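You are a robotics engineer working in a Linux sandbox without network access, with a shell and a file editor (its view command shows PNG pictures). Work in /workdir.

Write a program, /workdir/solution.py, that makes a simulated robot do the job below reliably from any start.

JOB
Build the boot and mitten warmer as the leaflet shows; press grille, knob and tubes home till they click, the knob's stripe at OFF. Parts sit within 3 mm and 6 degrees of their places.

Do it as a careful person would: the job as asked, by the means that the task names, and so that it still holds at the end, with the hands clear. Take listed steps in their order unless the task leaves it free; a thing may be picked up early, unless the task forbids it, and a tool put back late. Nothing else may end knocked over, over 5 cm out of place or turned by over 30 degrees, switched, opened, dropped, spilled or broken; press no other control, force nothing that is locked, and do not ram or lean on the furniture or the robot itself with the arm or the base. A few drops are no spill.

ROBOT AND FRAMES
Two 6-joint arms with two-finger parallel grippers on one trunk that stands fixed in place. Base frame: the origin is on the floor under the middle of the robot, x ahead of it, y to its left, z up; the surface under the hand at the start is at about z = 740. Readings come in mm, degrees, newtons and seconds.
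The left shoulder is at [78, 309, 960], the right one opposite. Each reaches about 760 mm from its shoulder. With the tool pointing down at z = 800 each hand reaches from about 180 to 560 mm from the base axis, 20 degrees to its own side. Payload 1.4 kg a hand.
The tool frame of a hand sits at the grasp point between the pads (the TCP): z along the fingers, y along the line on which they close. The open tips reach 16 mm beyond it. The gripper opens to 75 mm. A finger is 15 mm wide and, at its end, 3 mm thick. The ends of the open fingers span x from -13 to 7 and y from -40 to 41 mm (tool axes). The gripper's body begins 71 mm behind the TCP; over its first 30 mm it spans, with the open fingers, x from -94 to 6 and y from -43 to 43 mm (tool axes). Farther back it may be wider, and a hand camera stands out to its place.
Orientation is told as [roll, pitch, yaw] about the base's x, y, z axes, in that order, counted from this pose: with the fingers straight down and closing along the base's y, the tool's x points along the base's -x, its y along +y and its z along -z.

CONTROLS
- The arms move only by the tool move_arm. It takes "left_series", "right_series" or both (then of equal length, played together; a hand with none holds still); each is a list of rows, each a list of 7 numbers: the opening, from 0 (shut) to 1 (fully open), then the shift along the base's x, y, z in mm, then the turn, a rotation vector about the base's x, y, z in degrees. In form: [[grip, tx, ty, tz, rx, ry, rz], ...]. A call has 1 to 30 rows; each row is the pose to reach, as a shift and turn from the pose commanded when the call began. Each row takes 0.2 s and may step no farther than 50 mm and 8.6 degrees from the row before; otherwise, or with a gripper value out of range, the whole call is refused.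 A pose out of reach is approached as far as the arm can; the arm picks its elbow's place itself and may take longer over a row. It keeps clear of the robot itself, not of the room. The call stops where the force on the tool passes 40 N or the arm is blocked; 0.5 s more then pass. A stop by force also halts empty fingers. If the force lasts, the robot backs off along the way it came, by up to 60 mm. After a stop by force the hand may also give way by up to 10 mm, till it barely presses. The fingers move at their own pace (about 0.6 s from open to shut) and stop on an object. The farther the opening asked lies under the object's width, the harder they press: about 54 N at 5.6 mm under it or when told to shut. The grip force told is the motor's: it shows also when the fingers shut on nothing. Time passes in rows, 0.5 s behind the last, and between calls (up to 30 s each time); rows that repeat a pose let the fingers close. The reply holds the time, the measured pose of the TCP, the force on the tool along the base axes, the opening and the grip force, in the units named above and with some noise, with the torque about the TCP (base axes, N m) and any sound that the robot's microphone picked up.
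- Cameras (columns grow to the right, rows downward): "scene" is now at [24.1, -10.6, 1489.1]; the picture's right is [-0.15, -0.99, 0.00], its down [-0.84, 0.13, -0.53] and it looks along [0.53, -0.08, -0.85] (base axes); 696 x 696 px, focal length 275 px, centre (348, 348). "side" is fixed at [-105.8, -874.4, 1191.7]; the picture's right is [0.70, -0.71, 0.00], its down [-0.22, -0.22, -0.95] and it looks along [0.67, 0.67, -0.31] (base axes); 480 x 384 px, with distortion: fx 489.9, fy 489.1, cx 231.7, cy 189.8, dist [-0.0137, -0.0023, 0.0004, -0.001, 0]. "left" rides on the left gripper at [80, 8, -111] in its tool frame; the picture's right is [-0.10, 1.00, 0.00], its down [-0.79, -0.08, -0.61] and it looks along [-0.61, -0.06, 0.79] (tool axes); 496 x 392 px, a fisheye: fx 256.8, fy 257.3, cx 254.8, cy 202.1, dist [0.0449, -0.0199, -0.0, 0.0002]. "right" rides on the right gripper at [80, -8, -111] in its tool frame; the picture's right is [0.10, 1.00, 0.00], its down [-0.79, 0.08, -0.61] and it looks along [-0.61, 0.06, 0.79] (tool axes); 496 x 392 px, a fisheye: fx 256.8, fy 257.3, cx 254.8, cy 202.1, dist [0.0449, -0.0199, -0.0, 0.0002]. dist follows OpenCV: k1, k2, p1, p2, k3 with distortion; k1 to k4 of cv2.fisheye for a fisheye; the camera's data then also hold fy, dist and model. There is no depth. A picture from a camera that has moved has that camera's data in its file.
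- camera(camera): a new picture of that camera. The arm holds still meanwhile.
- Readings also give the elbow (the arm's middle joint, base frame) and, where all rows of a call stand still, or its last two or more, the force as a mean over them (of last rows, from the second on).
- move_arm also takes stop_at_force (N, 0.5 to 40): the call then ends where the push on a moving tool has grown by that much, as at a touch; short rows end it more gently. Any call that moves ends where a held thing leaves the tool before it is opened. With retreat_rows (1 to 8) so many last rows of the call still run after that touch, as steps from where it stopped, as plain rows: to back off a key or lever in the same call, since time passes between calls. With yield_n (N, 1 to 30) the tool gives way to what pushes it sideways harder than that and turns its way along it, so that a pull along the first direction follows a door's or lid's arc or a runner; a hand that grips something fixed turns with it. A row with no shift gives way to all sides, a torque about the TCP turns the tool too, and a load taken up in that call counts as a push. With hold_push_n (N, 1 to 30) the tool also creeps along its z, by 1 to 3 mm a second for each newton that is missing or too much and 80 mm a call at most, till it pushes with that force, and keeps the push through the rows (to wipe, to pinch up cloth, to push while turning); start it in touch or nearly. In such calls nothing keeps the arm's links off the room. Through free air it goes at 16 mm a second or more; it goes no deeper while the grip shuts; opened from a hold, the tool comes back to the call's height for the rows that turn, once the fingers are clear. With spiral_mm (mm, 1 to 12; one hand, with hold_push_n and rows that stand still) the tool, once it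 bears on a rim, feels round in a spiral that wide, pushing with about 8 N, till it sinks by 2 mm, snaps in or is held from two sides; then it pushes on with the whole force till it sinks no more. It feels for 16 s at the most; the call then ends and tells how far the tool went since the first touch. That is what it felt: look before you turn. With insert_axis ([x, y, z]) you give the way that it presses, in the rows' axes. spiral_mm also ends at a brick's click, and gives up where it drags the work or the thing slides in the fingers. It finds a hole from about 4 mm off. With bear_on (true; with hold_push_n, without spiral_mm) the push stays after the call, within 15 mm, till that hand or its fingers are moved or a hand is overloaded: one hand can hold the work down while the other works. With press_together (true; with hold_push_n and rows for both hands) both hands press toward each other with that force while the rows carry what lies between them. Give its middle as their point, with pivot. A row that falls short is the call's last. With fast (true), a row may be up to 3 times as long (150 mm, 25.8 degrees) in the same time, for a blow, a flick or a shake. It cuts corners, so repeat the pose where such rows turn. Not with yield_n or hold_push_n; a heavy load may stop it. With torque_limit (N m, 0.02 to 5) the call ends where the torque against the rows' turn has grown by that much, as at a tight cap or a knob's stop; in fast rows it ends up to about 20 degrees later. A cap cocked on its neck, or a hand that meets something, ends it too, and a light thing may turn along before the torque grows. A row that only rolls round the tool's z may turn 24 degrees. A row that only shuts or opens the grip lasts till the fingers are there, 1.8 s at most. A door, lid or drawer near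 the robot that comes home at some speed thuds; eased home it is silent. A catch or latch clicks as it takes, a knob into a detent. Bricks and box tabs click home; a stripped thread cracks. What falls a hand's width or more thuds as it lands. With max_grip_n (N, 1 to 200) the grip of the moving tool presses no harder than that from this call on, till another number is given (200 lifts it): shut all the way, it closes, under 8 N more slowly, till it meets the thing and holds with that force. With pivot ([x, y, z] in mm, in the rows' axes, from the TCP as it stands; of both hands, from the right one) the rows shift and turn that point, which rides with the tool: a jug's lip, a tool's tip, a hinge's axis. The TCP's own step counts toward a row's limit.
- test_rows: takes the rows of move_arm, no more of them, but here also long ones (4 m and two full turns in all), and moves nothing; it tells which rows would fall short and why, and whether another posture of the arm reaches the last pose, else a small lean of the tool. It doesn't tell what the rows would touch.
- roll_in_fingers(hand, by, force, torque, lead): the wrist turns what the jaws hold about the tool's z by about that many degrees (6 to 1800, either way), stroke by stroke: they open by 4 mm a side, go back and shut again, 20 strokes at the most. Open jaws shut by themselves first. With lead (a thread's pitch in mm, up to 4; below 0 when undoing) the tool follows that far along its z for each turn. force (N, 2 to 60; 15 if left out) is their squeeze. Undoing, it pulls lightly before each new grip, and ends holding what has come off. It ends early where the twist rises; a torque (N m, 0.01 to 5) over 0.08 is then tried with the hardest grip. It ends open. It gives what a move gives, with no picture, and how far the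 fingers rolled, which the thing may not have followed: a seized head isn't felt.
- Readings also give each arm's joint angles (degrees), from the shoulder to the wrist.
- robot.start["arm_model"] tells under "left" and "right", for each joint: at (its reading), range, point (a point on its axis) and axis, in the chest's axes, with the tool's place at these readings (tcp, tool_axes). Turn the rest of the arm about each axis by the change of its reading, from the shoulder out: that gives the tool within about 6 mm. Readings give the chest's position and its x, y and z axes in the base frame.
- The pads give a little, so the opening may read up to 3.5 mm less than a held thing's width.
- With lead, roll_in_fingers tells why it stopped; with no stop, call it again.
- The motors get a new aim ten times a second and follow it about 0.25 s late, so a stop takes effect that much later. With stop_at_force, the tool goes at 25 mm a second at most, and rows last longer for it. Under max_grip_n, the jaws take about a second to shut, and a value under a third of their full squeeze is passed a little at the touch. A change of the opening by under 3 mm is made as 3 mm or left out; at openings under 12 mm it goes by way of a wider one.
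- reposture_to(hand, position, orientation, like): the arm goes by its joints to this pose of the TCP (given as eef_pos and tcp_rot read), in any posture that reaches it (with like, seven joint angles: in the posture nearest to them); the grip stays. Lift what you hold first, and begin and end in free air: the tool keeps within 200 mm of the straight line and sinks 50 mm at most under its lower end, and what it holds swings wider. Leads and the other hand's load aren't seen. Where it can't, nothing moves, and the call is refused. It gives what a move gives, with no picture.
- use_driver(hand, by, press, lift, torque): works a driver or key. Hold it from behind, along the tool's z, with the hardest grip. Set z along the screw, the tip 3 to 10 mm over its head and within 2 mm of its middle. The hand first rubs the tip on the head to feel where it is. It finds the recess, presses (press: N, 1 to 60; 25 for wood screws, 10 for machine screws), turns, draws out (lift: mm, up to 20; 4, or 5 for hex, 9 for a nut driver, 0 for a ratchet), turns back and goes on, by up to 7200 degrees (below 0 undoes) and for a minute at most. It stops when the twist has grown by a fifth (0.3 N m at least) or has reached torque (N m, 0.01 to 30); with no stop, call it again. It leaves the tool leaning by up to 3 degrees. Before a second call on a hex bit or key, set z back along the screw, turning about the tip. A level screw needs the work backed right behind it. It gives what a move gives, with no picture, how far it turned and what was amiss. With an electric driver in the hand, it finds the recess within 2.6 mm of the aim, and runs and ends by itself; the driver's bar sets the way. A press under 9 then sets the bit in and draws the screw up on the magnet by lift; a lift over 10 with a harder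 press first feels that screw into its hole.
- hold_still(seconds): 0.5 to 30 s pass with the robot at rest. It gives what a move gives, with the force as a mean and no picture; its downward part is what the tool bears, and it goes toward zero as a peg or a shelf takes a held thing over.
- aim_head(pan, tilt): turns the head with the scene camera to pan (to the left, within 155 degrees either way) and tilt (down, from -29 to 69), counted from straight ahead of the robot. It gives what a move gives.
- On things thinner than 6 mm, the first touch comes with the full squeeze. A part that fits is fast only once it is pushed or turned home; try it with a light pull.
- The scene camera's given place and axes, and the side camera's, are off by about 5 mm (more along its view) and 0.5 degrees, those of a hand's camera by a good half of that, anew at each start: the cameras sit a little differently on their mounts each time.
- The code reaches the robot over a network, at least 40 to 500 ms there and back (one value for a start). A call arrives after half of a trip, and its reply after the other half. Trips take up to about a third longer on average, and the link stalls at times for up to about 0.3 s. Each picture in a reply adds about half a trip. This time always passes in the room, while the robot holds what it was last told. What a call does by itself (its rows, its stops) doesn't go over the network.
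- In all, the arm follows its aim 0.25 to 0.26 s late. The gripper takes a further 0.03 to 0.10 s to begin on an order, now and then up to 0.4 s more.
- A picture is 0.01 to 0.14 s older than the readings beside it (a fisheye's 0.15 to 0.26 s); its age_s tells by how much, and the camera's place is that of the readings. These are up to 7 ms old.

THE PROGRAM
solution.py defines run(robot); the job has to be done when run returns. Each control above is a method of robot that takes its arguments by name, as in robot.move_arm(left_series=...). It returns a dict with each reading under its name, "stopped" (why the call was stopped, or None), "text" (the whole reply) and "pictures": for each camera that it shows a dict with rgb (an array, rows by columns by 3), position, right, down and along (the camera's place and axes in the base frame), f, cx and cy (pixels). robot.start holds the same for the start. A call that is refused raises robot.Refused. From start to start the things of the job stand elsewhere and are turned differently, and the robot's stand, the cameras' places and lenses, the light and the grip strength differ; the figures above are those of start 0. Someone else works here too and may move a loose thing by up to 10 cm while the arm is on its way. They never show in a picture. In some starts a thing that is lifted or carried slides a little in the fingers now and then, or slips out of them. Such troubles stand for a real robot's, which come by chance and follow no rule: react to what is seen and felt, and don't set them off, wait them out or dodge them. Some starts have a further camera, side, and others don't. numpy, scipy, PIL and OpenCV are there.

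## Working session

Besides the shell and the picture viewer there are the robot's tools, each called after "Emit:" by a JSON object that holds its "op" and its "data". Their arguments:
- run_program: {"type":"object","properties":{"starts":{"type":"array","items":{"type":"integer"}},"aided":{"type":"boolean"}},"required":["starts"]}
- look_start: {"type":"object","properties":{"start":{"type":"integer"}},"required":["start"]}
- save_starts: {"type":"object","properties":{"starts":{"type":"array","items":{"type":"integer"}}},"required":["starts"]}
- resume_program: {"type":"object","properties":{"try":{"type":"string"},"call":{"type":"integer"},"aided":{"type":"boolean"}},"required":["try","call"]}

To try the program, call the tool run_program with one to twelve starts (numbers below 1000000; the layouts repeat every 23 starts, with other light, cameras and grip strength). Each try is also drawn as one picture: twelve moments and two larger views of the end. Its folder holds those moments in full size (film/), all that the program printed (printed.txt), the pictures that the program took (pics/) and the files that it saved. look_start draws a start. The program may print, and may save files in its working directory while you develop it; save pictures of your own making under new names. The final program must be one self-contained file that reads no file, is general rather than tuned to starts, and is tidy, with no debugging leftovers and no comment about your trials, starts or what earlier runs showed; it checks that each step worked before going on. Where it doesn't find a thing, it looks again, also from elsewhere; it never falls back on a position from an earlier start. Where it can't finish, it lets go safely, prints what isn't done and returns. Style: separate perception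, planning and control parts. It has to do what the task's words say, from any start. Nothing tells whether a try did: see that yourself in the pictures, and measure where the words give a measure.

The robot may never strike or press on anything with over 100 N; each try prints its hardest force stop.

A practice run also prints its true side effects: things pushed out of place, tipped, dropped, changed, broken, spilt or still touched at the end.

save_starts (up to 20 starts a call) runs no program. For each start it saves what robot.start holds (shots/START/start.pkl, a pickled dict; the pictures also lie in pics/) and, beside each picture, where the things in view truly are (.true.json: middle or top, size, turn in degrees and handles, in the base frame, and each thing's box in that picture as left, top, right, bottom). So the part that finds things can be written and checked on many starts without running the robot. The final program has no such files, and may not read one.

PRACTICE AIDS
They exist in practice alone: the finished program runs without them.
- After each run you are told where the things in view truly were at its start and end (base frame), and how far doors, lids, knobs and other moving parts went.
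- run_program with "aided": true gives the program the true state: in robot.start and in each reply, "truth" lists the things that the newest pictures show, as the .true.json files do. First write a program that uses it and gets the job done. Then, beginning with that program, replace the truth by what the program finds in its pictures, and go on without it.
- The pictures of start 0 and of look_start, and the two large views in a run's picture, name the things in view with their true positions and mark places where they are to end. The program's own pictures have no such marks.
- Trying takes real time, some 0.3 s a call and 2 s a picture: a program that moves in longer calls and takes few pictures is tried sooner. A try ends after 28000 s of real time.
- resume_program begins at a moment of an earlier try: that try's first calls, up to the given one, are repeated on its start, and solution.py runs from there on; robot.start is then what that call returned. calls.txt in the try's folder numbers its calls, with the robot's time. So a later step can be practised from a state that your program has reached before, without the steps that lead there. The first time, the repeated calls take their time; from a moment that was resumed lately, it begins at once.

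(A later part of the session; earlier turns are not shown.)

```bash
cd /workdir; cat src/d_calibration.py src/e_vision.py
```

```text
# ======================================================================================
# Calibration: where arms, cameras and base truly are
# ======================================================================================

def spread(mm, degrees):
    return np.sqrt(np.diag(variances(mm, degrees)))


class Calibration:
    """A Kalman filter for the errors of both arms and of the cameras, and for the base's pose.

    The world is the frame in which the table is level and the base stood where the head
    camera first saw it.  Methods that take a state `x` also take a stack of states.
    """

    ARM_ERRORS = {
        "mount": spread(9, 1.3),
        "offset": np.full(6, 2.0) * DEG,
        "sag": np.array([0, 0.05, 0.08, 0.15, 0.15, 0.15]) * DEG,         # per N m
        "play": np.array([0.1, 0.02, 0.02, 0.05, 0.05, 0.05]) * DEG,
        "tool": spread(1.5, 0.3),
        "camera": spread(2.5, 0.35),
        "wander": spread(0.5, 0.12),               # what is left over, and changes with posture
    }
    USUAL_SAG = np.array([0, 0.04, 0.1, 0.2, 0.2, 0]) * DEG
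    USUAL_PLAY = np.array([-0.13, 0, 0, 0, 0, 0]) * DEG

    def __init__(self):
        blocks = {(side, name): size for side in MIRROR for name, size in self.ARM_ERRORS.items()}
        blocks.update(scene=spread(6, 0.6), base=spread(0, 0))
        self.at = {key: slice(6 * k, 6 * k + 6) for k, key in enumerate(blocks)}
        self.x = np.zeros(6 * len(blocks))
        self.P = np.diag(np.concatenate(list(blocks.values())) ** 2)
        self.first_base = np.eye(4)
        self.last_posture = {side: np.zeros(6) for side in MIRROR}

    def error(self, key, x=None):
        return (self.x if x is None else x)[..., self.at[key]]

    def base(self, x=None):
        return displaced(self.first_base, self.error("base", x))

    def joint_errors(self, side, q, play, x=None):
        return (self.error((side, "offset"), x)
                + (self.error((side, "sag"), x) + self.USUAL_SAG) * gravity_torques(side, q)
                + (self.error((side, "play"), x) + self.USUAL_PLAY) * play)

    def ends(self, side, x=None):
        """The corrections that come before and after the arm's nominal chain."""
        centre = shift(shoulder(side))
        return (centre @ twist(self.error((side, "mount"), x)) @ inverse(centre),
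                twist(self.error((side, "tool"), x) + self.error((side, "wander"), x)))

    def tool(self, side, q, play=0, x=None):
        """The true pose of the tool for joint readings."""
        before, after = self.ends(side, x)
        return before @ forward(side, q + self.joint_errors(side, q, play, x)) @ after

    def joints(self, side, T, play=0):
        """The joint readings at which the tool truly has a pose."""
        before, after = self.ends(side)
        q = solve_joints(side, inverse(before) @ T @ inverse(after))
        return q - self.joint_errors(side, q, play)

    def link_balls(self, side, q):
        centres, radii = link_balls(side, q + self.joint_errors(side, q, 0))
        return apply(self.ends(side)[0], centres), radii

    def hand_camera(self, side, q, play, x=None):
        mount = nominal_camera(side) @ twist(self.error((side, "camera"), x))
        return self.tool(side, q, play, x) @ mount

    def scene_camera(self, told, x=None):
        return told @ twist(self.error("scene", x))

    def doubt_base(self, mm, degrees):
        """Allows for the base having slid on the table."""
        self.P[self.at["base"], self.at["base"]] += variances((mm, mm, 0), (0, 0, degrees))

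    def move_base(self, pose):
        """Takes the base to have been put down near a new pose."""
        self.first_base = pose
        self.x[self.at["base"]] = 0
        self.P[self.at["base"], :] = self.P[:, self.at["base"]] = 0

    def note_posture(self, side, q):
        """Forgets as much of the arm's wandering error as it has moved since the last picture."""
        kept = np.exp(-np.abs(q - self.last_posture[side]).max() / (20 * DEG))
        self.last_posture[side] = q
        at = self.at[side, "wander"]
        self.x[at] *= kept
        self.P[at, :] *= kept
        self.P[:, at] *= kept
        self.P[at, at] += (1 - kept ** 2) * np.diag(self.ARM_ERRORS["wander"] ** 2)

    def linearise(self, appears, x):
        """A predicted pose at state x, and how it changes with the state."""
        poses = appears(np.vstack([x, x + 1e-4 * np.eye(len(x))]))
        return poses[0], difference(poses[0], poses[1:]).T / 1e-4

    def uncertainty(self, appears):
        H = self.linearise(appears, self.x)[1]
        return H @ self.P @ H.T

    def observe(self, appears, seen, covariance):
        """Takes in a seen pose, which the function `appears` predicts from the state."""
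        x = self.x
        for _ in range(3):
            expected, H = self.linearise(appears, x)
            gain = self.P @ H.T @ np.linalg.inv(H @ self.P @ H.T + covariance)
            x = self.x + gain @ (difference(expected, seen) + H @ (x - self.x))
        kept = np.eye(len(x)) - gain @ H
        self.x, self.P = x, kept @ self.P @ kept.T + gain @ covariance @ gain.T


# ======================================================================================
# Perception: what one picture shows
# ======================================================================================

EDGE_BIAS = 0.4         # pixels by which blur may seem to grow or shrink a whole outline
TABLE_RGB = np.array([125.0, 97.0, 71.0])
COLOURS = {     # ranges of log lightness, log red/green and log blue/green, balanced on the table
    "white": [((5.0, 9), (-0.13, 0.12), (-0.13, 0.18))],
    "grey": [((4.47, 5.4), (-0.12, 0.11), (-0.12, 0.18))],
    "dark": [((0, 4.5), (-0.25, 0.12), (-0.15, 0.18)), ((0, 3.85), (-1, 0.3), (-1, 0.2)),
             ((0, 4.9), (-2, -0.1), (-2, -0.12))],
    "teal": [((0, 4.7), (-0.35, -0.045), (-0.2, 0.1))],
    "blue": [((0, 9), (-3, -0.22), (0.16, 3))],
    "red": [((0, 9), (0.45, 4), (-0.5, 0.2))],
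    "orange": [((0, 9), (0.36, 0.9), (-4, -0.55))],
    "yellow": [((0, 9), (0.0, 0.34), (-4, -0.62))],
    "pine": [((4.72, 9), (0.1, 0.32), (-0.6, -0.3))],
    "table": [((4.1, 5.0), (0.13, 0.34), (-0.4, -0.15))],
}
COLOURS["drab"] = COLOURS["grey"] + COLOURS["dark"] + COLOURS["teal"]
SHADES = {"grey": "drab", "dark": "drab", "teal": "drab"}       # what their edges may look like


class View:
    """A picture with the pose of its camera; `hidden` marks where it shows nothing of use."""

    def __init__(self, picture, pose):
        self.pose = pose
        self.rgb = cv2.GaussianBlur(np.float32(picture["rgb"]), (0, 0), 0.6)
        self.focal = np.array([picture["f"], picture.get("fy", picture["f"])], float)
        self.centre = np.array([picture["cx"], picture["cy"]], float)
        self.fisheye = picture["dist"] if picture.get("model") == "fisheye" else None
        self.hidden = np.ones(self.rgb.shape[:2], np.float32)
        self.hidden[3:-3, 3:-3] = 0
        if self.fisheye is not None:
            rows, columns = np.indices(self.hidden.shape)
            self.hidden[np.hypot(columns - self.centre[0], rows - self.centre[1]) > 268] = 1
        if self.fisheye is None:
            self.centre -= 0.5
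        self.tones, self.likenesses = None, {}
        self.rims = np.zeros_like(self.hidden)          # marks the edges of the base's top
        self.shows_base = False

    @property
    def eye(self):
        return origin(self.pose)

    def pixels(self, points):
        local = (points - self.eye) @ self.pose[:3, :3]
        if self.fisheye is None:
            return self.centre + self.focal * local[..., :2] / np.maximum(local[..., 2:], 1)
        off_axis = np.hypot(local[..., 0], local[..., 1]) + 1e-9
        angle = np.minimum(np.arctan2(off_axis, local[..., 2]), 1.5)
        bent = angle * np.polyval([*self.fisheye[::-1], 1], angle ** 2)
        return self.centre + self.focal * local[..., :2] * (bent / off_axis)[..., None]

    def sample(self, image, pixels):
        flat = np.float32(np.clip(pixels, -9, 2000)).reshape(-1, 2)
        padded = np.resize(flat, (len(flat) // 1000 + 1, 1000, 2))
        values = cv2.remap(image, padded, None, cv2.INTER_LINEAR, borderMode=cv2.BORDER_REPLICATE)
        return values.reshape(-1, *image.shape[2:])[:len(flat)].reshape(
            pixels.shape[:-1] + image.shape[2:])

    def pixel_size(self, point):
        """How many mm a pixel spans at a point."""
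        return np.linalg.norm(point - self.eye) / self.focal[0]

    def cover(self, image, points, grown=2):
        """Marks the hull of some points in an image."""
        hull = cv2.convexHull(np.int32(np.round(np.clip(self.pixels(points), -3000, 3000))))
        cv2.fillConvexPoly(image, hull, 1)
        cv2.polylines(image, [hull], True, 1, 2 * grown + 1)

    def mark_rims(self, points, directions):
        ends = np.int32(np.round(self.pixels(points[:, None] + directions[:, None] * [[-2.5], [2.5]])))
        cv2.polylines(self.rims, list(ends), False, 1, 3)

    def hide_balls(self, centres, radii):
        ahead = (centres - self.eye) @ self.pose[:3, 2]
        for pixel, depth, radius in zip(self.pixels(centres), ahead, radii):
            if depth > radius:
                size = int(self.focal[0] * radius / depth) + 2
                cv2.circle(self.hidden, tuple(int(v) for v in pixel), size, 1, -1)

    def table_colour(self, solids):
        """The colour of the bare table, or None if too little of it is in view."""
        points = np.stack(grid(np.arange(300, 720, 12), np.arange(-480, 480, 12), TABLE_HEIGHT), -1)
        colours = self.sample(self.rgb, self.pixels(points[self.sees(points, solids, 10)]))
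        red, green, blue = colours.T
        colours = colours[(red > 1.1 * green) & (green > 1.1 * blue)]
        return np.median(colours, 0) if len(colours) > 150 else None

    def balance(self, table_colour):
        logs = np.log(self.rgb * np.float32(TABLE_RGB / table_colour) + 12)
        self.tones = (logs.mean(-1), logs[..., 0] - logs[..., 1], logs[..., 2] - logs[..., 1])

    def likeness(self, colour):
        """An image of how well, from 0 to 1, each pixel matches a colour."""
        if colour not in self.likenesses:
            matches = [np.min([np.minimum(tone - low, high - tone) / blur for tone, (low, high), blur
                               in zip(self.tones, ranges, (0.25, 0.08, 0.08))], 0)
                       for ranges in COLOURS[colour]]
            self.likenesses[colour] = np.float32(np.clip(0.5 + np.max(matches, 0), 0, 1))
        return self.likenesses[colour]

    def trace(self, shape, pose, solids):
        """The points of a shape's contours that are in view, their pixels, their outward
        normals in the picture, and their share of all."""
        points, directions = shape.contours(pose, self.eye)
        seen = self.sees(points, solids)
        points, pixels = points[seen], self.pixels(points[seen])
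        normals = unit(self.pixels(points + 0.1 * directions[seen]) - pixels)[:, ::-1] * [-1, 1]
        return points, pixels, normals, seen.mean()

    def sees(self, points, solids=(), margin=2.0):
        seen = self.sample(self.hidden, self.pixels(points)) < 0.01
        for solid in solids:
            outside = solid.distance(points) > margin
            seen &= ~np.where(outside, solid.hides(self.eye, points, margin),
                              solid.hides(self.eye, points, -1.5))
        return seen


def filled(corners):
    """Corner points together with points on all the lines between them."""
    corners = np.array(corners, float)
    return np.linspace(corners[:, None], corners[None, :], 6).reshape(-1, 3)


class Fingers:
    """The fingers at some opening, as the camera on their hand sees them."""

    BACK_EDGE = np.array([(-13, 0.0, 8), (-45, 1.75, -30)])         # y counts out from the pad
    OUTER_EDGE = np.array([(5.6, 3.3, 13), (5.9, 7.5, -11.7), (6.3, 19.7, -42)])
    CORNERS = [(6, 0.3, 15.5), (-7, 0, 15.5), (-13, 0, 8), (-50, 2, -36), (-94, 4, -58),
               (6, 4, -68), (6, 2.5, 15.5), (6, 22, -47), (6, 23, -68), (-94, 23, -68)]

    def __init__(self, opening):
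        self.opening = opening

    def placed(self, points, sign):
        return (np.array(points, float) + [0, self.opening / 2, 0]) * [1, sign, 1]

    def contours(self, pose, eye):
        points, directions = [], []
        for sign, (edge, sense) in itertools.product((-1, 1), ((self.BACK_EDGE, 1),
                                                               (self.OUTER_EDGE, -1))):
            line = apply(pose, self.placed(edge, sign))
            for a, b in zip(line, line[1:]):
                points.append(np.linspace(a, b, 22)[1:-1])
                directions.append(np.tile(sense * sign * unit(b - a), (20, 1)))
        return np.concatenate(points), np.concatenate(directions)

    def hide(self, view, tool):
        hulls = [self.placed(self.CORNERS, -1), self.placed(self.CORNERS, 1),
                 np.stack(grid([-94, 6], [-45, 45], [-78, -64]), -1),
                 np.stack(grid([-75, -8], [-36, 36], [-190, -78]), -1)]
        for hull in hulls:
            view.cover(view.hidden, apply(tool, filled(hull)))


def find_edges(view, pixels, normals, reach, inside):
    """The offsets along their normals of edges near some pixels, and which of them are clear.

    `inside` names the colour within the outline, or is the step in colour that leads into it.
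    """
    steps = np.arange(-reach - 1.5, reach + 1.6, 0.5)
    probes = pixels[:, None] + steps[:, None] * normals[:, None]
    colours = view.sample(view.rgb, probes)
    slopes = colours[:, :-2] - colours[:, 2:]
    steps, probes = steps[1:-1], probes[:, 1:-1]
    appeal = np.exp(-0.5 * (steps / reach) ** 2)
    if isinstance(inside, str):
        slopes = np.linalg.norm(slopes, axis=-1)
        inner, outer = (view.sample(view.likeness(inside), probes + way * normals[:, None])
                        for way in (-2, 2))
        appeal = appeal * (0.15 + inner) * (1.25 - outer) * (1 - view.sample(view.rims, probes))
    else:
        slopes = slopes @ unit(inside)
    peaks = np.zeros(slopes.shape, bool)
    peaks[:, 2:-2] = slopes[:, 2:-2] >= np.maximum(slopes[:, 1:-3], slopes[:, 3:-1])
    scores = slopes * appeal * (peaks & (slopes > 6))
    best = scores.argmax(1).clip(2)
    before, peak, after = (slopes[np.arange(len(best)), best + k] for k in (-2, 0, 2))
    offsets = steps[best] + np.clip((before - after) / (2 * (before - 2 * peak + after) - 1e-6), -1, 1)
    free = view.sample(view.hidden, pixels + offsets[:, None] * normals) < 0.01
    return offsets, (scores.max(1, initial=0) > 0.5) & free


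@dataclass
class Fit:
    pose: np.ndarray
    covariance: np.ndarray
    support: float          # the share of the visible outline that lies on an edge
    visible: float          # the share of the outline that is in view


def fit_pose(views, shape, start, prior, solids=(), reaches=(6, 4, 2, 2), contrast=None,
             expected=None):
    """Fits a shape's outline to the edges in some views.

    `prior` is the covariance of its pose about the expected one, by default about the start.
    """
    pose, expected = start, start if expected is None else expected
    trust = np.diag(np.full(7, EDGE_BIAS ** -2))
    trust[:6, :6] = np.linalg.inv(prior + variances(1e-3, 1e-4))
    for reach in reaches:
        slopes, offsets, shown, visible = [], [], 0, 0
        for view in views:
            points, pixels, normals, share = view.trace(shape, pose, solids)
            shown, visible = shown + len(points), visible + share / len(views)
            offset, clear = find_edges(view, pixels, normals, reach,
                                       SHADES.get(shape.colour, shape.colour) if contrast is None
                                       else contrast)
            moved = view.pixels(points[:, None] + 0.1 * np.eye(3)) - pixels[:, None]
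            slope = (moved * normals[:, None]).sum(-1) / 0.1
            turning = np.cross(points - origin(pose), slope)
            slopes.append(np.c_[slope, turning, np.ones(len(slope))][clear])
            offsets.append(offset[clear])
        slopes, offsets = np.concatenate(slopes), np.concatenate(offsets)
        step, pull = np.zeros(7), trust[:, :6] @ difference(pose, expected)
        for scale in reach * np.array([1, 0.5, 0.3, 0.2, 0.2]):
            weights = 1 / (1 + ((offsets - slopes @ step) / scale) ** 2) / 0.7 ** 2
            information = slopes.T @ (weights[:, None] * slopes) + trust
            step = np.linalg.solve(information, slopes.T @ (weights * offsets) + pull)
        pose = displaced(pose, step[:6])
    support = (np.abs(offsets - slopes @ step) < 0.9).sum() / max(shown, 1)
    return Fit(pose, np.linalg.inv(information)[:6, :6], support, visible)


def edge_scores(view, shape, pose, changes, solids):
    """How well a shape's contours lie on edges after each of many small changes to its pose."""
    points, _, normals, _ = view.trace(shape, pose, solids)
    pixels = view.pixels(apply(displaced(pose, changes) @ inverse(pose), points[::2]))
    inner, outer = pixels - 1.7 * normals[::2], pixels + 1.7 * normals[::2]
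    a, b = view.sample(view.rgb, inner), view.sample(view.rgb, outer)
    steps = np.minimum(np.linalg.norm(a - b, axis=-1) / (0.1 * (a + b).mean(-1) + 16), 1)
    like = view.likeness(SHADES.get(shape.colour, shape.colour))
    steps *= 0.7 + 0.3 * (view.sample(like, inner) - view.sample(like, outer))
    return (steps * (1 - view.sample(np.maximum(view.hidden, view.rims), pixels))).sum(1)


def fit_widely(views, shape, start, prior, solids=()):
    """Like `fit_pose`, from the most promising of many poses that the prior allows."""
    random = np.random.default_rng(0)
    values, vectors = np.linalg.eigh(prior)
    scale = (vectors * np.sqrt(values.clip(0))).T
    draws, starts = np.zeros((1, 6)), [start]
    for scatter, count in ((1.2, 2400), (0.3, 1200), (0.1, 600)):
        draws = np.resize(draws, (count, 6)) + scatter * random.normal(size=(count, 6))
        scores = sum(edge_scores(view, shape, start, draws @ scale, solids) for view in views)
        draws = draws[np.argsort(-scores)[:count // 30]]
        starts += list(displaced(start, draws[:2] @ scale))
    fits = [fit_pose(views, shape, pose, prior, solids, (3, 2, 2), expected=start) for pose in starts]
    trust = np.linalg.inv(prior + variances(0.5, 0.5))

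    def merit(fit):
        change = difference(start, fit.pose)
        return fit.support - 0.008 * change @ trust @ change

    return max(fits, key=merit)


def match(view, shape, stance, shifts, blocked, slack):
    """How well a shape's colour fills its outline and ends there, for several shifts of a pose.

    Returns scores, of which 1 is the best, and the shares of the outline that are in view.
    """
    points, directions = shape.outline(stance, view.eye, 40)
    band = slack + view.pixel_size(origin(stance))
    outwards = band * shape.outwards(points, directions, view.eye)
    probes = np.concatenate([points + outwards, points - outwards, shape.core(stance, points)])
    pixels = view.pixels(probes + shifts[:, None])
    like, free = view.sample(view.likeness(shape.colour), pixels), 1 - view.sample(blocked, pixels)
    n = len(points)
    outside = (like * free)[:, :n].sum(1) / (free[:, :n].sum(1) + 0.05 * n)
    inside = (like * free)[:, n:].sum(1) / (free[:, n:].sum(1) + 0.05 * n)
    return inside - outside, np.minimum(free[:, :n].mean(1), free[:, n:].mean(1))


def search(view, shape, stances, spots, blocked, step):
    """The best score and pose of a shape at spots a step apart, in stances given at the origin."""
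    seeds = view.pixels(spots[:, None] + origin(stances[0]) + shape.seeds)
    coloured = view.sample(view.likeness(shape.colour) * (1 - blocked), seeds)
    spots = spots[coloured.mean(1) > 0.3]
    cells = np.unique(np.round(spots / 120), axis=0, return_inverse=True)[1].ravel()
    best = (0.0, None)
    for cell, stance in itertools.product(np.unique(cells), stances):
        here = spots[cells == cell]
        middle = here.mean(0)
        scores, shown = match(view, shape, shift(middle) @ stance, here - middle, blocked, step / 2)
        scores = scores * np.clip(shown / 0.6, 0, 1)
        if scores.max() > best[0]:
            best = (scores.max(), shift(here[scores.argmax()]) @ stance)
    return best
```

```bash
cd /workdir; cat src/f_perception.py
```

```text
# ======================================================================================
# Perception: keeping the world model up to date
# ======================================================================================

BRIGHT_INSIDE = np.ones(3)


def area_around(point, reach):
    return np.array([point[:2] - reach, point[:2] + reach]).clip(*WORK_AREA)


def read_stripe(view, pose):
    """The knob's pose turned so that its x axis runs along the stripe; None if none is seen."""
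    angles = np.arange(0, 360, 2) * DEG
    angle, radius = grid(angles, np.arange(5.0, 13.5))
    points = apply(pose, np.c_[radius * np.cos(angle), radius * np.sin(angle),
                               np.full(len(angle), KNOB.length / 2)])
    colours = view.sample(view.rgb, view.pixels(points))
    paleness = colours[:, 1:].mean(1) * view.sees(points)
    profile = paleness.reshape(len(angles), -1).mean(1)
    usual = np.median(profile)
    if profile.max() < 1.25 * usual + 10:
        return None
    near = np.abs(wrap(angles - angles[profile.argmax()])) < 40 * DEG
    weights = (profile - usual - 0.3 * (profile.max() - usual)).clip(0) * near
    return pose @ turn(2, np.angle(weights @ np.exp(1j * angles)))


class Perception:
    GOOD_MATCH = 0.4

    def __init__(self, robot, arms, world, calibration):
        self.robot, self.arms, self.world, self.calibration = robot, arms, world, calibration
        self.table_colours = {name: [] for name in ("scene", *MIRROR)}
        self.finger_looks = dict.fromkeys(MIRROR, 0)

    # ---- taking pictures ----

    def look(self, name):
        """A new view from a camera, calibrated on the base where that shows in it."""
        picture = self.robot.camera(camera=name)["pictures"][name]
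        if name == "scene":
            told = shift(picture["position"])
            axes = np.array([picture["right"], picture["down"], picture["along"]]).T
            told[:3, :3] = Rotation.from_matrix(axes).as_matrix()
            camera = partial(self.calibration.scene_camera, told)
        else:
            arm = self.arms[name]
            self.calibration.note_posture(name, arm.q)
            camera = partial(self.calibration.hand_camera, name, arm.q, arm.play)
        view = View(picture, camera())
        if name in MIRROR and self.finger_looks[name] < 3:
            self.calibrate_on_fingers(view, camera, self.arms[name])
        self.hide_arms(view, name)
        colours = self.table_colours[name]
        seen = view.table_colour(self.world.solids())
        if seen is not None:
            colours.append(seen)
        view.balance(np.median(colours, 0) if colours else TABLE_RGB)
        view.shows_base = self.calibrate_on_base(view, camera, name)
        if view.shows_base and name in MIRROR:
            view.mark_rims(*BASE.outline(self.world.base.pose, view.eye))
        return view

    def hide_arms(self, view, name):
        for side, arm in self.arms.items():
            if side == name:
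                Fingers(arm.width).hide(view, arm.tool())
            else:
                centres, radii = self.calibration.link_balls(side, arm.q)
                view.hide_balls(centres, radii + 15)
                centres, radii = hand_balls(side, arm.width)
                view.hide_balls(apply(arm.tool(), centres), radii + 12)

    def calibrate_on_fingers(self, view, camera, arm):
        def appears(x):
            tool = self.calibration.tool(arm.side, arm.q, arm.play, x)
            return view.pose @ inverse(camera(x)) @ tool

        fit = fit_pose([view], Fingers(arm.width), arm.tool(), variances(5, 0.6),
                       reaches=(9, 6, 4, 2, 2), contrast=-BRIGHT_INSIDE)
        if fit.support > 0.6:
            self.calibration.observe(appears, fit.pose, fit.covariance + variances(0.3, 0.2))
            self.finger_looks[arm.side] += 1
            view.pose = camera()

    def calibrate_on_base(self, view, camera, name):
        """Corrects the calibration by how the base appears; tells whether it was seen."""
        def appears(x):
            return view.pose @ inverse(camera(x)) @ self.calibration.base(x)

        def fit_base():
            start = self.world.base.pose
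            doubt = self.calibration.uncertainty(appears)
            rough = np.trace(doubt[3:, 3:]) > (1.5 * DEG) ** 2 and name in MIRROR
            if rough:
                start = self.turned_to_fit(view, start, origin(self.arms[name].tool()))
            return fit_pose([view], BASE, start, 9 * doubt + variances(3, 0.5),
                            self.world.solids([self.world.base]), (7, 5, 3, 2, 2), BRIGHT_INSIDE)

        fit = None
        if self.world.base.pose is not None:
            points = BASE.outline(self.world.base.pose, view.eye)[0]
            steepness = unit(view.eye - origin(self.world.base.pose))[2]
            if view.sees(points, self.world.solids([self.world.base])).mean() < 0.2 or steepness < 0.2:
                return False
            fit = fit_base()
        if fit is None or fit.support < 0.5:
            if not self.find_base(view):
                return False
            fit = fit_base()
            if fit.support < 0.5:
                return False
        self.calibration.observe(appears, fit.pose, fit.covariance + variances(0.1, 0.03))
        self.world.place_base(self.calibration.base())
        view.pose = camera()
        return True

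    @staticmethod
    def turned_to_fit(view, pose, pivot):
        """The base's pose, turned about the hand until its outline lies on the white plate."""
        light = cv2.GaussianBlur(view.rgb.min(2), (0, 0), 2)
        for span, step in ((7.5, 1.5), (1.5, 0.5)):
            angles = np.arange(-span, span + 0.1, step) * DEG
            turns = twist(np.stack(grid(0, 0, 0, angles, angles, angles), -1))
            poses = shift(pivot) @ turns @ shift(-pivot) @ pose
            outwards = 3 * np.cross(BASE.directions, UP)
            inner, outer = (view.pixels(apply(poses, (BASE.points + way)[::3]))
                            for way in (-outwards, outwards))
            free = (1 - view.sample(view.hidden, inner)) * (1 - view.sample(view.hidden, outer))
            steps = np.clip(view.sample(light, inner) - view.sample(light, outer), -40, 40)
            pose = poses[(steps * free).sum(1).argmax()]
        return pose

    def find_base(self, view):
        last = self.world.base.pose
        area = WORK_AREA if last is None else area_around(origin(last), 130)
        score, pose = search(view, BASE, BASE.stances(), self.world.spots(area, 8), view.hidden, 8)
        if score < self.GOOD_MATCH:
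            return False
        fit = fit_pose([view], BASE, pose, variances((10, 10, 0), (0, 0, 5)),
                       reaches=(8, 5, 3, 2, 2), contrast=BRIGHT_INSIDE)
        if fit.support < 0.45:
            return False
        self.calibration.move_base(shift(*origin(fit.pose)[:2], BASE.top)
                                   @ turn(2, heading_of(fit.pose)))
        if last is not None:
            self.calibration.doubt_base(15, 3)
        self.world.place_base(self.calibration.base())
        return True

    # ---- loose things ----

    def find_table(self, view):
        spots = np.stack(np.meshgrid(*(np.arange(a, b, 5) for a, b in WORK_AREA.T), TABLE_HEIGHT), -1)
        wood = view.sample(view.likeness("table") * (1 - view.hidden), view.pixels(spots[:, :, 0]))
        wood = cv2.morphologyEx(np.uint8(wood > 0.6), cv2.MORPH_OPEN, np.ones((7, 7)))
        _, labels, stats, _ = cv2.connectedComponentsWithStats(wood)
        large = 1 + np.flatnonzero(stats[1:, cv2.CC_STAT_AREA] > 1000)
        points = np.float32(spots[np.isin(labels, large)][:, 0, :2])
        if len(points):
            self.world.table_edge = cv2.approxPolyDP(cv2.convexHull(points), 6, True)[:, 0]

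    def claimed(self, view, thing):
        """An image that marks what is hidden or is known to show something else."""
        blocked = view.hidden.copy()
        for other in self.world.known([thing]):
            if other.shape not in (TUBE_BOARD, NOZZLE_RACK) or isinstance(thing.shape, Block):
                for hull in other.shape.hulls:
                    view.cover(blocked, apply(other.pose, hull if len(hull) > 8 else filled(hull)), 1)
        return blocked

    def refit(self, views, thing, pose, loose=1.0):
        """Fits a thing's outline, given the ways in which it can lie."""
        shape = thing.shape
        if shape is LEAFLET:
            prior = variances((15, 15, 1), (0, 1, 4))
        elif isinstance(shape, Block):
            prior = variances((6, 6, 0.5), (0, 0, 4))
        elif np.abs(pose[2, 2]) > 0.9:
            prior = variances((6, 6, 1.5 * loose), (0.3, 0.3, 0))
        else:
            prior = variances((6, 6, 4 * loose), (4 * loose, 4 * loose, 6))
            along = np.r_[0, 0, 0, pose[:3, 2]]
            kept = np.eye(6) - np.outer(along, along)
            prior = kept @ prior @ kept
        others = self.world.solids([thing])
        size = views[0].pixel_size(origin(pose))
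        reaches = (3, 2, 2) if size > 1.8 else (7, 5, 3, 2, 2)
        return fit_pose(views, shape, pose, prior, others, reaches)

    def is_there(self, view, thing):
        """Whether a thing still is where it is believed to be; None if the view cannot tell."""
        shifts = np.stack(grid(np.arange(-8, 9, 2.0), np.arange(-8, 9, 2.0), 0), -1)
        if view.sees(origin(thing.pose)[None] + thing.shape.seeds).mean() < 0.5:
            return None
        scores, shown = match(view, thing.shape, thing.pose, shifts, self.claimed(view, thing), 1)
        if shown[len(shown) // 2] < 0.6:
            return True if scores.max() > self.GOOD_MATCH else None
        return scores.max() > 0.25

    def find(self, view, thing, area):
        """Searches an area for a thing, standing or lying; tells whether it was found."""
        shape = thing.shape
        if not isinstance(shape, Kind):
            stances, step = shape.stances(), 8
        elif shape in TUBES:
            stances, step = shape.lying(np.arange(0, 180, 7.5) * DEG, TABLE_HEIGHT + 4), 4
        else:
            stances, step = shape.standing()[None], 2.5
        score, pose = search(view, shape, stances, self.world.spots(area, step, 8),
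                             self.claimed(view, thing), step)
        if score < (0.25 if isinstance(shape, Block) else self.GOOD_MATCH):
            return False
        thing.pose = self.refit([view], thing, pose, 0.3).pose
        if shape is KNOB:
            turned = read_stripe(view, thing.pose)
            thing.pose = thing.pose if turned is None else turned
        return True

    def take_stock(self, view, within=np.inf):
        """Checks the loose things that a view shows, and searches it for those that are gone."""
        order = (LEAFLET, IMPELLER, KNOB, MITTEN, BOOT, GRILLE, SHORT_TUBE, LONG_TUBE, CARTRIDGE,
                 NOZZLE_RACK, TUBE_BOARD)
        things = sorted(self.world.fixtures + self.world.loose(), key=lambda t: order.index(t.shape))
        areas = {}
        for thing in things:
            if thing.pose is None:
                if within == np.inf:
                    areas[thing] = WORK_AREA
            elif np.linalg.norm(origin(thing.pose) - view.eye) < within:
                if self.is_there(view, thing) is False:
                    areas[thing] = area_around(origin(thing.pose), 130)
                    thing.pose = None
        for thing, area in areas.items():
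            self.find(view, thing, area)
        self.tell_boards_apart(view)

    def tell_boards_apart(self, view):
        """The two boards look alike from afar; the tubes' one is the one nearer to them."""
        boards = [thing for thing in self.world.fixtures if thing.shape is not LEAFLET]
        tubes = [origin(part.pose) for part in self.world.loose()
                 if part.shape in TUBES and part.pose is not None]
        if len(tubes) == 4 and all(board.pose is not None for board in boards):
            boards.sort(key=lambda board: np.linalg.norm(origin(board.pose) - np.mean(tubes, 0)))
            for board, shape in zip(boards, (TUBE_BOARD, NOZZLE_RACK)):
                if board.shape is not shape:
                    board.pose, board.shape = shift(0, 0, shape.top - board.shape.top) @ board.pose, shape
                    board.pose = self.refit([view], board, board.pose).pose

    def measure(self, views, part):
        """Measures a loose part's pose from close by; tells whether that worked."""
        fit = self.refit(views, part, part.pose)
        if fit.support < 0.45 or fit.visible < 0.3:
            return False
        part.pose = fit.pose
        if part.shape is KNOB:
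            part.pose = read_stripe(views[-1], fit.pose)
            if part.pose is None:
                part.pose = fit.pose
                return False
        return True

    # ---- parts in the hand and on the base ----

    def measure_held(self, view, part, tool, grasp):
        """The tool's pose in the frame of the part that it holds; None if the part is not seen."""
        pose = tool @ inverse(grasp)
        prior = carried_over(variances((3, 0.6, 3), (0.7, 4, 0.7)), tool @ shift(PINCH), origin(pose))
        fit = fit_pose([view], part.shape, pose, prior, reaches=(9, 6, 4, 2, 2))
        if fit.support < 0.5:
            return None
        pose = read_stripe(view, fit.pose) if part.shape is KNOB else fit.pose
        return inverse(fit.pose if pose is None else pose) @ tool

    def measure_seated(self, view, part):
        """Fits a built-in part that may lean a little or stand too high."""
        foot = part.pose @ shift(0, 0, -part.shape.length / 2)
        prior = carried_over(variances((0.5, 0.5, 2), (1, 1, 0)), foot, origin(part.pose))
        return fit_pose([view], part.shape, part.pose, prior, self.world.solids([part]), (6, 4, 2, 2))
```

```bash
cd /workdir; cat src/g_planning.py src/h_control.py src/i_job.py
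```

```text
# ======================================================================================
# Planning: how to take a part, where to put it down, and the way there
# ======================================================================================

PARKED = np.array([-55, 0, 92, 78, 90, 0]) * DEG
ARM_ROOM = 25.0         # kept around an arm on its way


def opening_for(kind, seated=False):
    """The opening with which the fingers pass a part."""
    return min(kind.width + (12 if seated else 18), FULL_OPENING)


def rising(tool):
    """The way up from a grasp that leads along the pads."""
    closing = tool[..., :3, 1]
    return unit(UP - closing * closing[..., 2:])


def risen(tool, by):
    return shift(by * rising(tool)) @ tool


@dataclass(eq=False)
class Stop:
    """A pose at which a part rests, and what it costs to have a hand on it there."""
    pose: np.ndarray
    seat: Seat = None
    costs: np.ndarray = None        # by hand and grasp
    frames: np.ndarray = None       # the best of the poses that look the same, by hand and grasp
    checked: bool = False           # against the things around it


@dataclass
class Move:
    """One hand takes a part, seen as lying at `start`, to `goal`."""
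    side: str
    grasp: np.ndarray               # the tool's pose in the part's frame
    start: np.ndarray
    goal: np.ndarray
    seat: Seat


class Planner:
    LOOK_RISE = 30.0                # how far over a part the hand stops to look at it
    SEAT_RISE = 7.0                 # how far over the rim of its seat a part is aimed
    RELAY_COST = 2.5

    def __init__(self, world, calibration):
        self.world, self.calibration = world, calibration
        self.random = np.random.default_rng(0)
        self.grasp_sets = {}

    # ---- grasps ----

    def grasps(self, kind):
        """Tool poses in a part's frame at which the hand fits on it, with their own costs."""
        if kind not in self.grasp_sets:
            tilts = np.arange(-90, 91, 6) if kind in TUBES else np.arange(-40, 91, 5)
            spins = np.arange(0, 360, 7.5) if kind is KNOB else [0]
            tilt, hold, spin = grid(tilts[tilts < 61] if kind is KNOB else tilts, kind.holds, spins)
            grasps = shift(0, 0, hold) @ tool_pose(spin * DEG, tilt * DEG) @ shift(-PINCH)
            gaps = np.min([self.hand_gaps(side, grasps, opening_for(kind), kind.solids(np.eye(4)), 0)
                           for side in MIRROR], 0)
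            costs = 4 / (gaps.clip(0) + 1) + (0 if kind in TUBES else 0.08 * (hold - hold.min()))
            self.grasp_sets[kind] = grasps[gaps > 2], costs[gaps > 2]
        return self.grasp_sets[kind]

    @staticmethod
    def alike(kind):
        """The turns of a part that leave it looking the same."""
        spins = turn(2, np.arange(0, 1 if kind is KNOB else 360, 7.5) * DEG)
        return np.concatenate([spins, turn(0, np.pi) @ spins]) if kind in TUBES else spins

    @staticmethod
    def hand_gaps(side, tools, opening, solids, growth=0.04):
        """Clearances of the hand, whose parts count as larger the farther back they are."""
        centres, radii = hand_balls(side, opening)
        radii = radii + np.clip(-growth * centres[:, 2], 0, 4)
        return clearance(apply(tools, centres), radii, solids, 20.0)

    def rate(self, side, part, tools, seat, checked=True):
        """The cost of having the hand at each of some poses on a part; inf where it cannot."""
        costs = np.full(len(tools), np.inf)
        rise = seat.depth + self.SEAT_RISE if seat else self.LOOK_RISE
        lean, roll = np.pi - lean_of(tools), np.abs(tools[:, 2, 1])
        k = np.flatnonzero((lean < 78 * DEG) & (roll < 0.52))
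        k = k[joint_margin(solve_joints(side, tools[k])) > -8]
        q = self.calibration.joints(side, tools[k])
        margin = joint_margin(q)
        k, q, margin = k[margin > 1], q[margin > 1], margin[margin > 1]
        margin = np.minimum(margin, joint_margin(self.calibration.joints(side, risen(tools[k], rise))))
        k, q, margin = k[margin > 1], q[margin > 1], margin[margin > 1]
        gaps = np.clip(apply(tools[k], [(7, 0, 16), (-7, 0, 16), (100, 0, -110)])[..., 2].min(1)
                       - TABLE_HEIGHT - 25 * roll[k], None, 20)
        if checked and len(k):
            solids = [TABLE] + self.world.solids([part])
            opening = opening_for(part.shape, seat is not None)
            gaps = clearance(*self.calibration.link_balls(side, q), solids + TRUNK) - 10
            for height in (seat.recess if seat else 0, rise):
                free = gaps > 1.5
                gaps[free] = np.minimum(gaps[free], self.hand_gaps(
                    side, risen(tools[k[free]], height), opening, solids))
        leaning = ((lean[k] - 10 * DEG) / (45 * DEG)) ** 2 * (1.0 if seat else 0.3)
        costs[k] = np.where(gaps > 1.5, 10 / gaps.clip(1) + 4 / margin + leaning + 4 * roll[k] ** 2,
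                            np.inf)
        return costs

    def assess(self, part, stop, checked):
        grasps, own = self.grasps(part.shape)
        frames = stop.pose @ self.alike(part.shape)
        tools = (frames[:, None] @ grasps).reshape(-1, 4, 4)
        costs = np.array([self.rate(side, part, tools, stop.seat, checked) for side in MIRROR])
        costs = costs.reshape(2, len(frames), len(grasps))
        stop.costs, stop.frames, stop.checked = costs.min(1) + own / 2, frames[costs.argmin(1)], checked
        return stop

    # ---- sequences of moves ----

    def relay_stops(self, part):
        """Free places on the table where a part can be put down and taken anew."""
        kind = part.shape
        reach = kind.length / 2 if kind in TUBES else kind.radius
        spots = self.world.spots(np.array([[280, -400], [640, 440]]), 20, reach + 35)
        spots[:, 2] = TABLE_HEIGHT + 8
        x, y = spots[:, :2].T
        room = clearance(spots[:, None], reach, self.world.solids([part]), 70.0)
        chosen = []
        for k in np.argsort(-room + 0.05 * np.hypot(x - 380, y)):
            if room[k] > 18 and all(np.linalg.norm(spots[k] - spots[j]) > 95 for j in chosen):
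                chosen.append(k)
        if kind in TUBES:
            stances = kind.lying(np.arange(0, 180, 30) * DEG)
        else:
            stances = kind.standing() @ turn(2, np.arange(0, 360 if kind is KNOB else 1, 45) * DEG)
        return [Stop(shift(x[k], y[k], 0) @ stance) for k in chosen for stance in stances]

    def cheapest_chain(self, first, relays, ends):
        """The cheapest list of stops from the first to an end, over two relays at most."""
        def step(a, b):
            return (a.costs + b.costs).min()

        chains = [(0.0, [first])]
        best = (np.inf, None)
        for _ in range(3):
            for (cost, chain), end in itertools.product(chains, ends):
                best = min(best, (cost + step(chain[-1], end), chain + [end]), key=lambda c: c[0])
            chains = [min(((cost + step(chain[-1], relay) + self.RELAY_COST, chain + [relay])
                           for cost, chain in chains), key=lambda c: c[0], default=(np.inf, None))
                      for relay in relays]
            chains = sorted((c for c in chains if c[0] < best[0]), key=lambda c: c[0])[:40]
        return best

    def next_move(self, part, seats, with_relays=True):
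        """The cost of the best way to get a part into one of some seats, and its first move."""
        first = self.assess(part, Stop(part.pose), True)
        if not np.isfinite(first.costs).any():
            return np.inf, None
        ends = [self.assess(part, Stop(self.world.goal(seat), seat), True) for seat in seats]
        cost, chain = self.cheapest_chain(first, [], ends)
        least = first.costs.min() + min(end.costs.min() for end in ends)
        if with_relays and cost > least + self.RELAY_COST + 3:
            relays = [self.assess(part, stop, False) for stop in self.relay_stops(part)]
            while True:
                cost, chain = self.cheapest_chain(first, relays, ends)
                unchecked = [stop for stop in chain or () if not stop.checked]
                if not unchecked:
                    break
                self.assess(part, unchecked[0], True)
        if chain is None:
            return np.inf, None
        best = np.unravel_index((first.costs + chain[1].costs).argmin(), first.costs.shape)
        return cost, Move(list(MIRROR)[best[0]], self.grasps(part.shape)[0][best[1]],
                          first.frames[best], chain[1].frames[best], chain[1].seat)

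    # ---- ways through the air ----

    def arm_gaps(self, side, q, opening, load):
        """Clearances of a whole arm in several postures; the load is a part and its grasp."""
        centres, radii = hand_balls(side, opening)
        solids = [TABLE] + TRUNK + self.world.solids([load[0]] if load else [])
        if load:
            inner, sizes = load[0].shape.balls()
            centres, radii = np.r_[centres, apply(inverse(load[1]), inner)], np.r_[radii, sizes]
        hand = apply(self.calibration.tool(side, q), centres)
        return np.minimum(clearance(hand, radii, solids, 70.0),
                          clearance(*self.calibration.link_balls(side, q), solids, 70.0))

    @staticmethod
    def travel_of(q0, q1):
        """Roughly how far, in mm, the hand gets between postures."""
        return np.linalg.norm((q1 - q0) * [550, 450, 400, 280, 220, 130], axis=-1)

    def postures_along(self, q0, q1):
        return np.linspace(q0, q1, int(self.travel_of(q0, q1) / 10) + 2)

    def route(self, side, start, goal, opening, load=None, room=ARM_ROOM):
        """Postures along a free way between two, and the clearance at each; or None."""
        ends = np.array([start, goal])
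        end_gaps = self.arm_gaps(side, ends, opening, load)

        def is_free(q0, q1):
            q = self.postures_along(q0, q1)
            needed = (end_gaps - 1.5 + 0.12 * self.travel_of(q[:, None], ends)).min(1)
            return (self.arm_gaps(side, q, opening, load) > np.minimum(needed, room)).all()

        corners = [start, goal] if is_free(start, goal) else self.explore(start, goal, is_free)
        if corners is None:
            return self.route(side, start, goal, opening, load, room / 2) if room > 8 else None
        q = np.concatenate([self.postures_along(a, b) for a, b in zip(corners, corners[1:])])
        return q, self.arm_gaps(side, q, opening, load)

    def explore(self, start, goal, is_free):
        """Grows random trees from both postures until they meet; returns the way's corners."""
        trees = [[[start]], [[goal]]]
        for attempt in range(300):
            mine, other = trees[attempt % 2], trees[1 - attempt % 2]
            aim = mine[0][0] + self.random.uniform(0, 0.6) * (other[0][0] - mine[0][0])
            aim = aim + self.random.normal([0, -22, 3, 10, 0, 0], [15, 15, 18, 18, 15, 20]) * DEG
            aim = np.clip(aim, JOINT_LOW + 5 * DEG, JOINT_HIGH - 5 * DEG)
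            branch = min(mine, key=lambda way: self.travel_of(way[-1], aim))
            share = min(1, self.random.uniform(40, 250) / self.travel_of(branch[-1], aim))
            new = branch[-1] + share * (aim - branch[-1])
            if is_free(branch[-1], new):
                mine.append(branch + [new])
                meeting = min(other, key=lambda way: self.travel_of(way[-1], new))
                if is_free(new, meeting[-1]):
                    way = mine[-1] + meeting[::-1]
                    return self.shortened(way[::-1] if attempt % 2 else way, is_free)
        return None

    @staticmethod
    def shortened(way, is_free):
        corners, k = [way[0]], 0
        while k < len(way) - 1:
            k = next(j for j in range(len(way) - 1, k, -1) if j == k + 1 or is_free(way[k], way[j]))
            corners.append(way[k])
        return corners

    # ---- places to look from ----

    def viewpoints(self, side, target, distances, room):
        """Free postures from which the hand's camera has a point in the open half of its view."""
        heading, tilt, roll, distance = grid(np.arange(-100, 101, 20), np.arange(-5, 51, 11),
                                             [-20, 0, 20], distances)
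        sight = nominal_camera(side) @ turn(0, 14 * DEG) @ shift(0, 0, distance)
        tools = turn(2, heading * DEG) @ turn(0, roll * DEG) @ tool_pose(0, tilt * DEG)
        tools = shift(target - origin(tools @ sight)) @ tools
        q = self.calibration.joints(side, tools)
        q = q[joint_margin(q) > 5]
        return q[self.arm_gaps(side, q, FULL_OPENING, None) > room] if len(q) else q


# ======================================================================================
# Control of one arm
# ======================================================================================

class Blocked(Exception):
    """An arm could not make a move."""


class Arm:
    """Moves one hand.  Poses are true ones, except for `command`, which is as the motors see it."""

    ROWS_A_CALL = 30

    def __init__(self, robot, side, calibration):
        self.robot, self.side, self.calibration = robot, side, calibration
        self.q, self.play = None, np.zeros(6)
        self.read(robot.start)
        self.command = self.q.copy()
        self.opening = self.width
        self.heard = []

    def read(self, reply):
        pose = shift(reply[self.side + "_eef_pos"])
        pose[:3, :3] = Rotation.from_euler("xyz", reply[self.side + "_tcp_rot"], True).as_matrix()
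        q = solve_joints(self.side, pose @ POINTING_DOWN)
        if self.q is not None:
            self.play = np.clip(self.play + (q - self.q) / (0.15 * DEG), -1, 1)
        self.q, self.width = q, reply[self.side + "_width"]
        self.force = np.array(reply[self.side + "_force"])

    def tool(self):
        return self.calibration.tool(self.side, self.q - FLEX * (self.command - self.q), self.play)

    def joints_for(self, pose):
        return self.calibration.joints(self.side, pose, self.play)

    def send(self, postures, opening=None, **options):
        """Commands some postures, one a row, with an opening for all or one for each."""
        postures = np.clip(postures, JOINT_LOW - [0, 0, 0.05, 0, 0, 0], JOINT_HIGH)
        openings = np.broadcast_to(self.opening if opening is None else opening, len(postures))
        rows = []
        last = self.command
        for q, width in zip(postures, openings):
            step = difference(forward(self.side, last), forward(self.side, q))
            count = int(max(np.linalg.norm(step[:3]) / 47, np.linalg.norm(step[3:]) / (8.2 * DEG))) + 1
            rows += [(part, width) for part in np.linspace(last, q, count + 1)[1:]]
            last = q
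        for k in range(0, len(rows), self.ROWS_A_CALL):
            q, width = (np.array(column) for column in zip(*rows[k:k + self.ROWS_A_CALL]))
            steps = difference(forward(self.side, self.command), forward(self.side, q))
            series = np.c_[np.clip(width / FULL_OPENING, 0, 1), steps[:, :3], steps[:, 3:] / DEG]
            reply = self.robot.move_arm(**{self.side + "_series": series.tolist()}, **options)
            self.command, self.opening = q[-1], width[-1]
            self.read(reply)
            self.heard += [reply["heard"]] if reply.get("heard") else []
            if reply["stopped"]:
                self.command = self.q.copy()
                raise Blocked(reply["stopped"])

    def follow(self, postures, gaps, opening=None):
        """Goes along a planned way, the slower the nearer it comes to things."""
        tools = forward(self.side, postures)
        steps = difference(tools[:-1], tools[1:])
        far = np.linalg.norm(steps[:, :3], axis=1)
        turned = np.linalg.norm(steps[:, 3:], axis=1)
        pace = np.clip(0.9 * np.minimum(gaps[:-1], gaps[1:]), 12, 45)
        time = np.r_[0, np.cumsum(np.maximum(far / pace, turned / (pace / 45 * 8 * DEG)) + 1e-6)]
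        moments = np.linspace(0, time[-1], int(time[-1]) + 2)[1:]
        self.send(np.stack([np.interp(moments, time, joint) for joint in postures.T], -1), opening)

    def line(self, pose, pace, start=None):
        """Postures that lead straight to a pose, `pace` mm a row."""
        start = self.tool() if start is None else start
        step = difference(start, pose)
        count = int(max(np.linalg.norm(step[:3]), 200 * np.linalg.norm(step[3:])) / pace) + 1
        return self.joints_for(between(start, pose, np.arange(1, count + 1) / count))

    def glide(self, pose, pace=10.0, opening=None):
        """Goes straight to a pose, keeping the lead that the command has over the joints."""
        self.send(self.line(pose, pace) + self.lead(), opening)

    def lead(self):
        return np.clip(self.command - self.q, -0.8 * DEG, 0.8 * DEG)

    def settle(self, pose, tolerance, point=PINCH, tries=4):
        """Corrects for the joints' friction until a point of the tool is near its place."""
        def miss():
            return np.linalg.norm(apply(pose, [point]) - apply(self.tool(), [point]))

        for _ in range(tries):
            if miss() < tolerance:
                break
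            self.send([self.command + 0.8 * (self.joints_for(pose) - self.q)])
        return miss()

    def resync(self):
        """Makes the robot's commanded pose, which a stop leaves unknown, the present one."""
        pose = forward(self.side, self.q)
        turns = Rotation.from_matrix((pose @ inverse(POINTING_DOWN))[:3, :3]).as_euler("xyz", True)
        self.command = self.q
        self.read(self.robot.reposture_to(hand=self.side, position=origin(pose).tolist(),
                                          orientation=turns.tolist(),
                                          like=np.insert(self.q / DEG, 2, 0).tolist()))

    def set_opening(self, opening):
        self.send([self.command], opening)

    def pushing(self, force, point):
        """By how much the command must lead the joints for the hand to exert a force at a point."""
        return joint_torques(self.side, self.q, np.asarray(force, float), point) * (1 + FLEX) / STIFFNESS


# ======================================================================================
# The job
# ======================================================================================

class Setback(Exception):
    """A step did not work, and can be tried again."""


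class Builder:
    def __init__(self, robot):
        self.steps = leaflet_steps()
        self.world = World(self.steps)
        self.calibration = Calibration()
        self.arms = {side: Arm(robot, side, self.calibration) for side in MIRROR}
        self.eyes = Perception(robot, self.arms, self.world, self.calibration)
        self.planner = Planner(self.world, self.calibration)

    # ---- getting about ----

    def travel(self, arm, goal, opening=None, load=None):
        """Takes an arm to a posture, the other one being out of the way."""
        other = self.arms[OTHER[arm.side]]
        if goal is not PARKED:
            self.park(other)
        width = arm.width if opening is None else max(opening, arm.width)
        way = self.planner.route(arm.side, arm.q, goal, width, load)
        if way is None:
            raise Setback("no free way for the arm")
        arm.follow(*way, opening)

    def park(self, arm):
        if np.abs(arm.q - PARKED).max() > 5 * DEG:
            self.travel(arm, PARKED)

    def survey(self):
        for arm in self.arms.values():
            self.park(arm)
        view = self.eyes.look("scene")
        self.eyes.find_table(view)
        self.eyes.take_stock(view)

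    def calibrate(self, arm):
        """Looks at the base from the postures in which the arm is least well known."""
        side = arm.side
        centre = origin(self.world.base.pose)
        postures = self.planner.viewpoints(side, centre, (250, 330), 55)

        def doubt(q):
            covariance = self.calibration.uncertainty(partial(self.calibration.tool, side, q, 0))
            return np.trace(covariance[:3, :3]) + 200 ** 2 * np.trace(covariance[3:, 3:])

        middle = np.median(postures, 0)
        posture = min(postures, key=lambda q: self.planner.travel_of(q, middle))
        for _ in range(5):
            self.travel(arm, posture, FULL_OPENING)
            self.eyes.look(side)
            posture = max(postures, key=doubt)

    # ---- taking a part ----

    def pick(self, part, move):
        arm = self.arms[move.side]
        opening = opening_for(part.shape)
        part.pose = move.start
        self.travel(arm, arm.joints_for(risen(part.pose @ move.grasp, Planner.LOOK_RISE)), opening)
        view = self.eyes.look(arm.side)
        self.eyes.take_stock(view, 330)
        if part.pose is None or not self.eyes.measure([view], part):
            raise Setback("the part is not where it was")
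        tool = part.pose @ move.grasp
        arm.glide(risen(tool, 15))
        arm.settle(risen(tool, 15), 1.5)
        arm.glide(tool, 5)
        arm.settle(tool, 1.0)
        grasp = inverse(part.pose) @ arm.tool()
        arm.set_opening(0)
        part.held = True
        centred = inverse(grasp)
        centred = shift(0, -centred[1, 3], 0) @ centred
        arm.glide(risen(arm.tool(), Planner.LOOK_RISE), 8)
        return inverse(centred)
```

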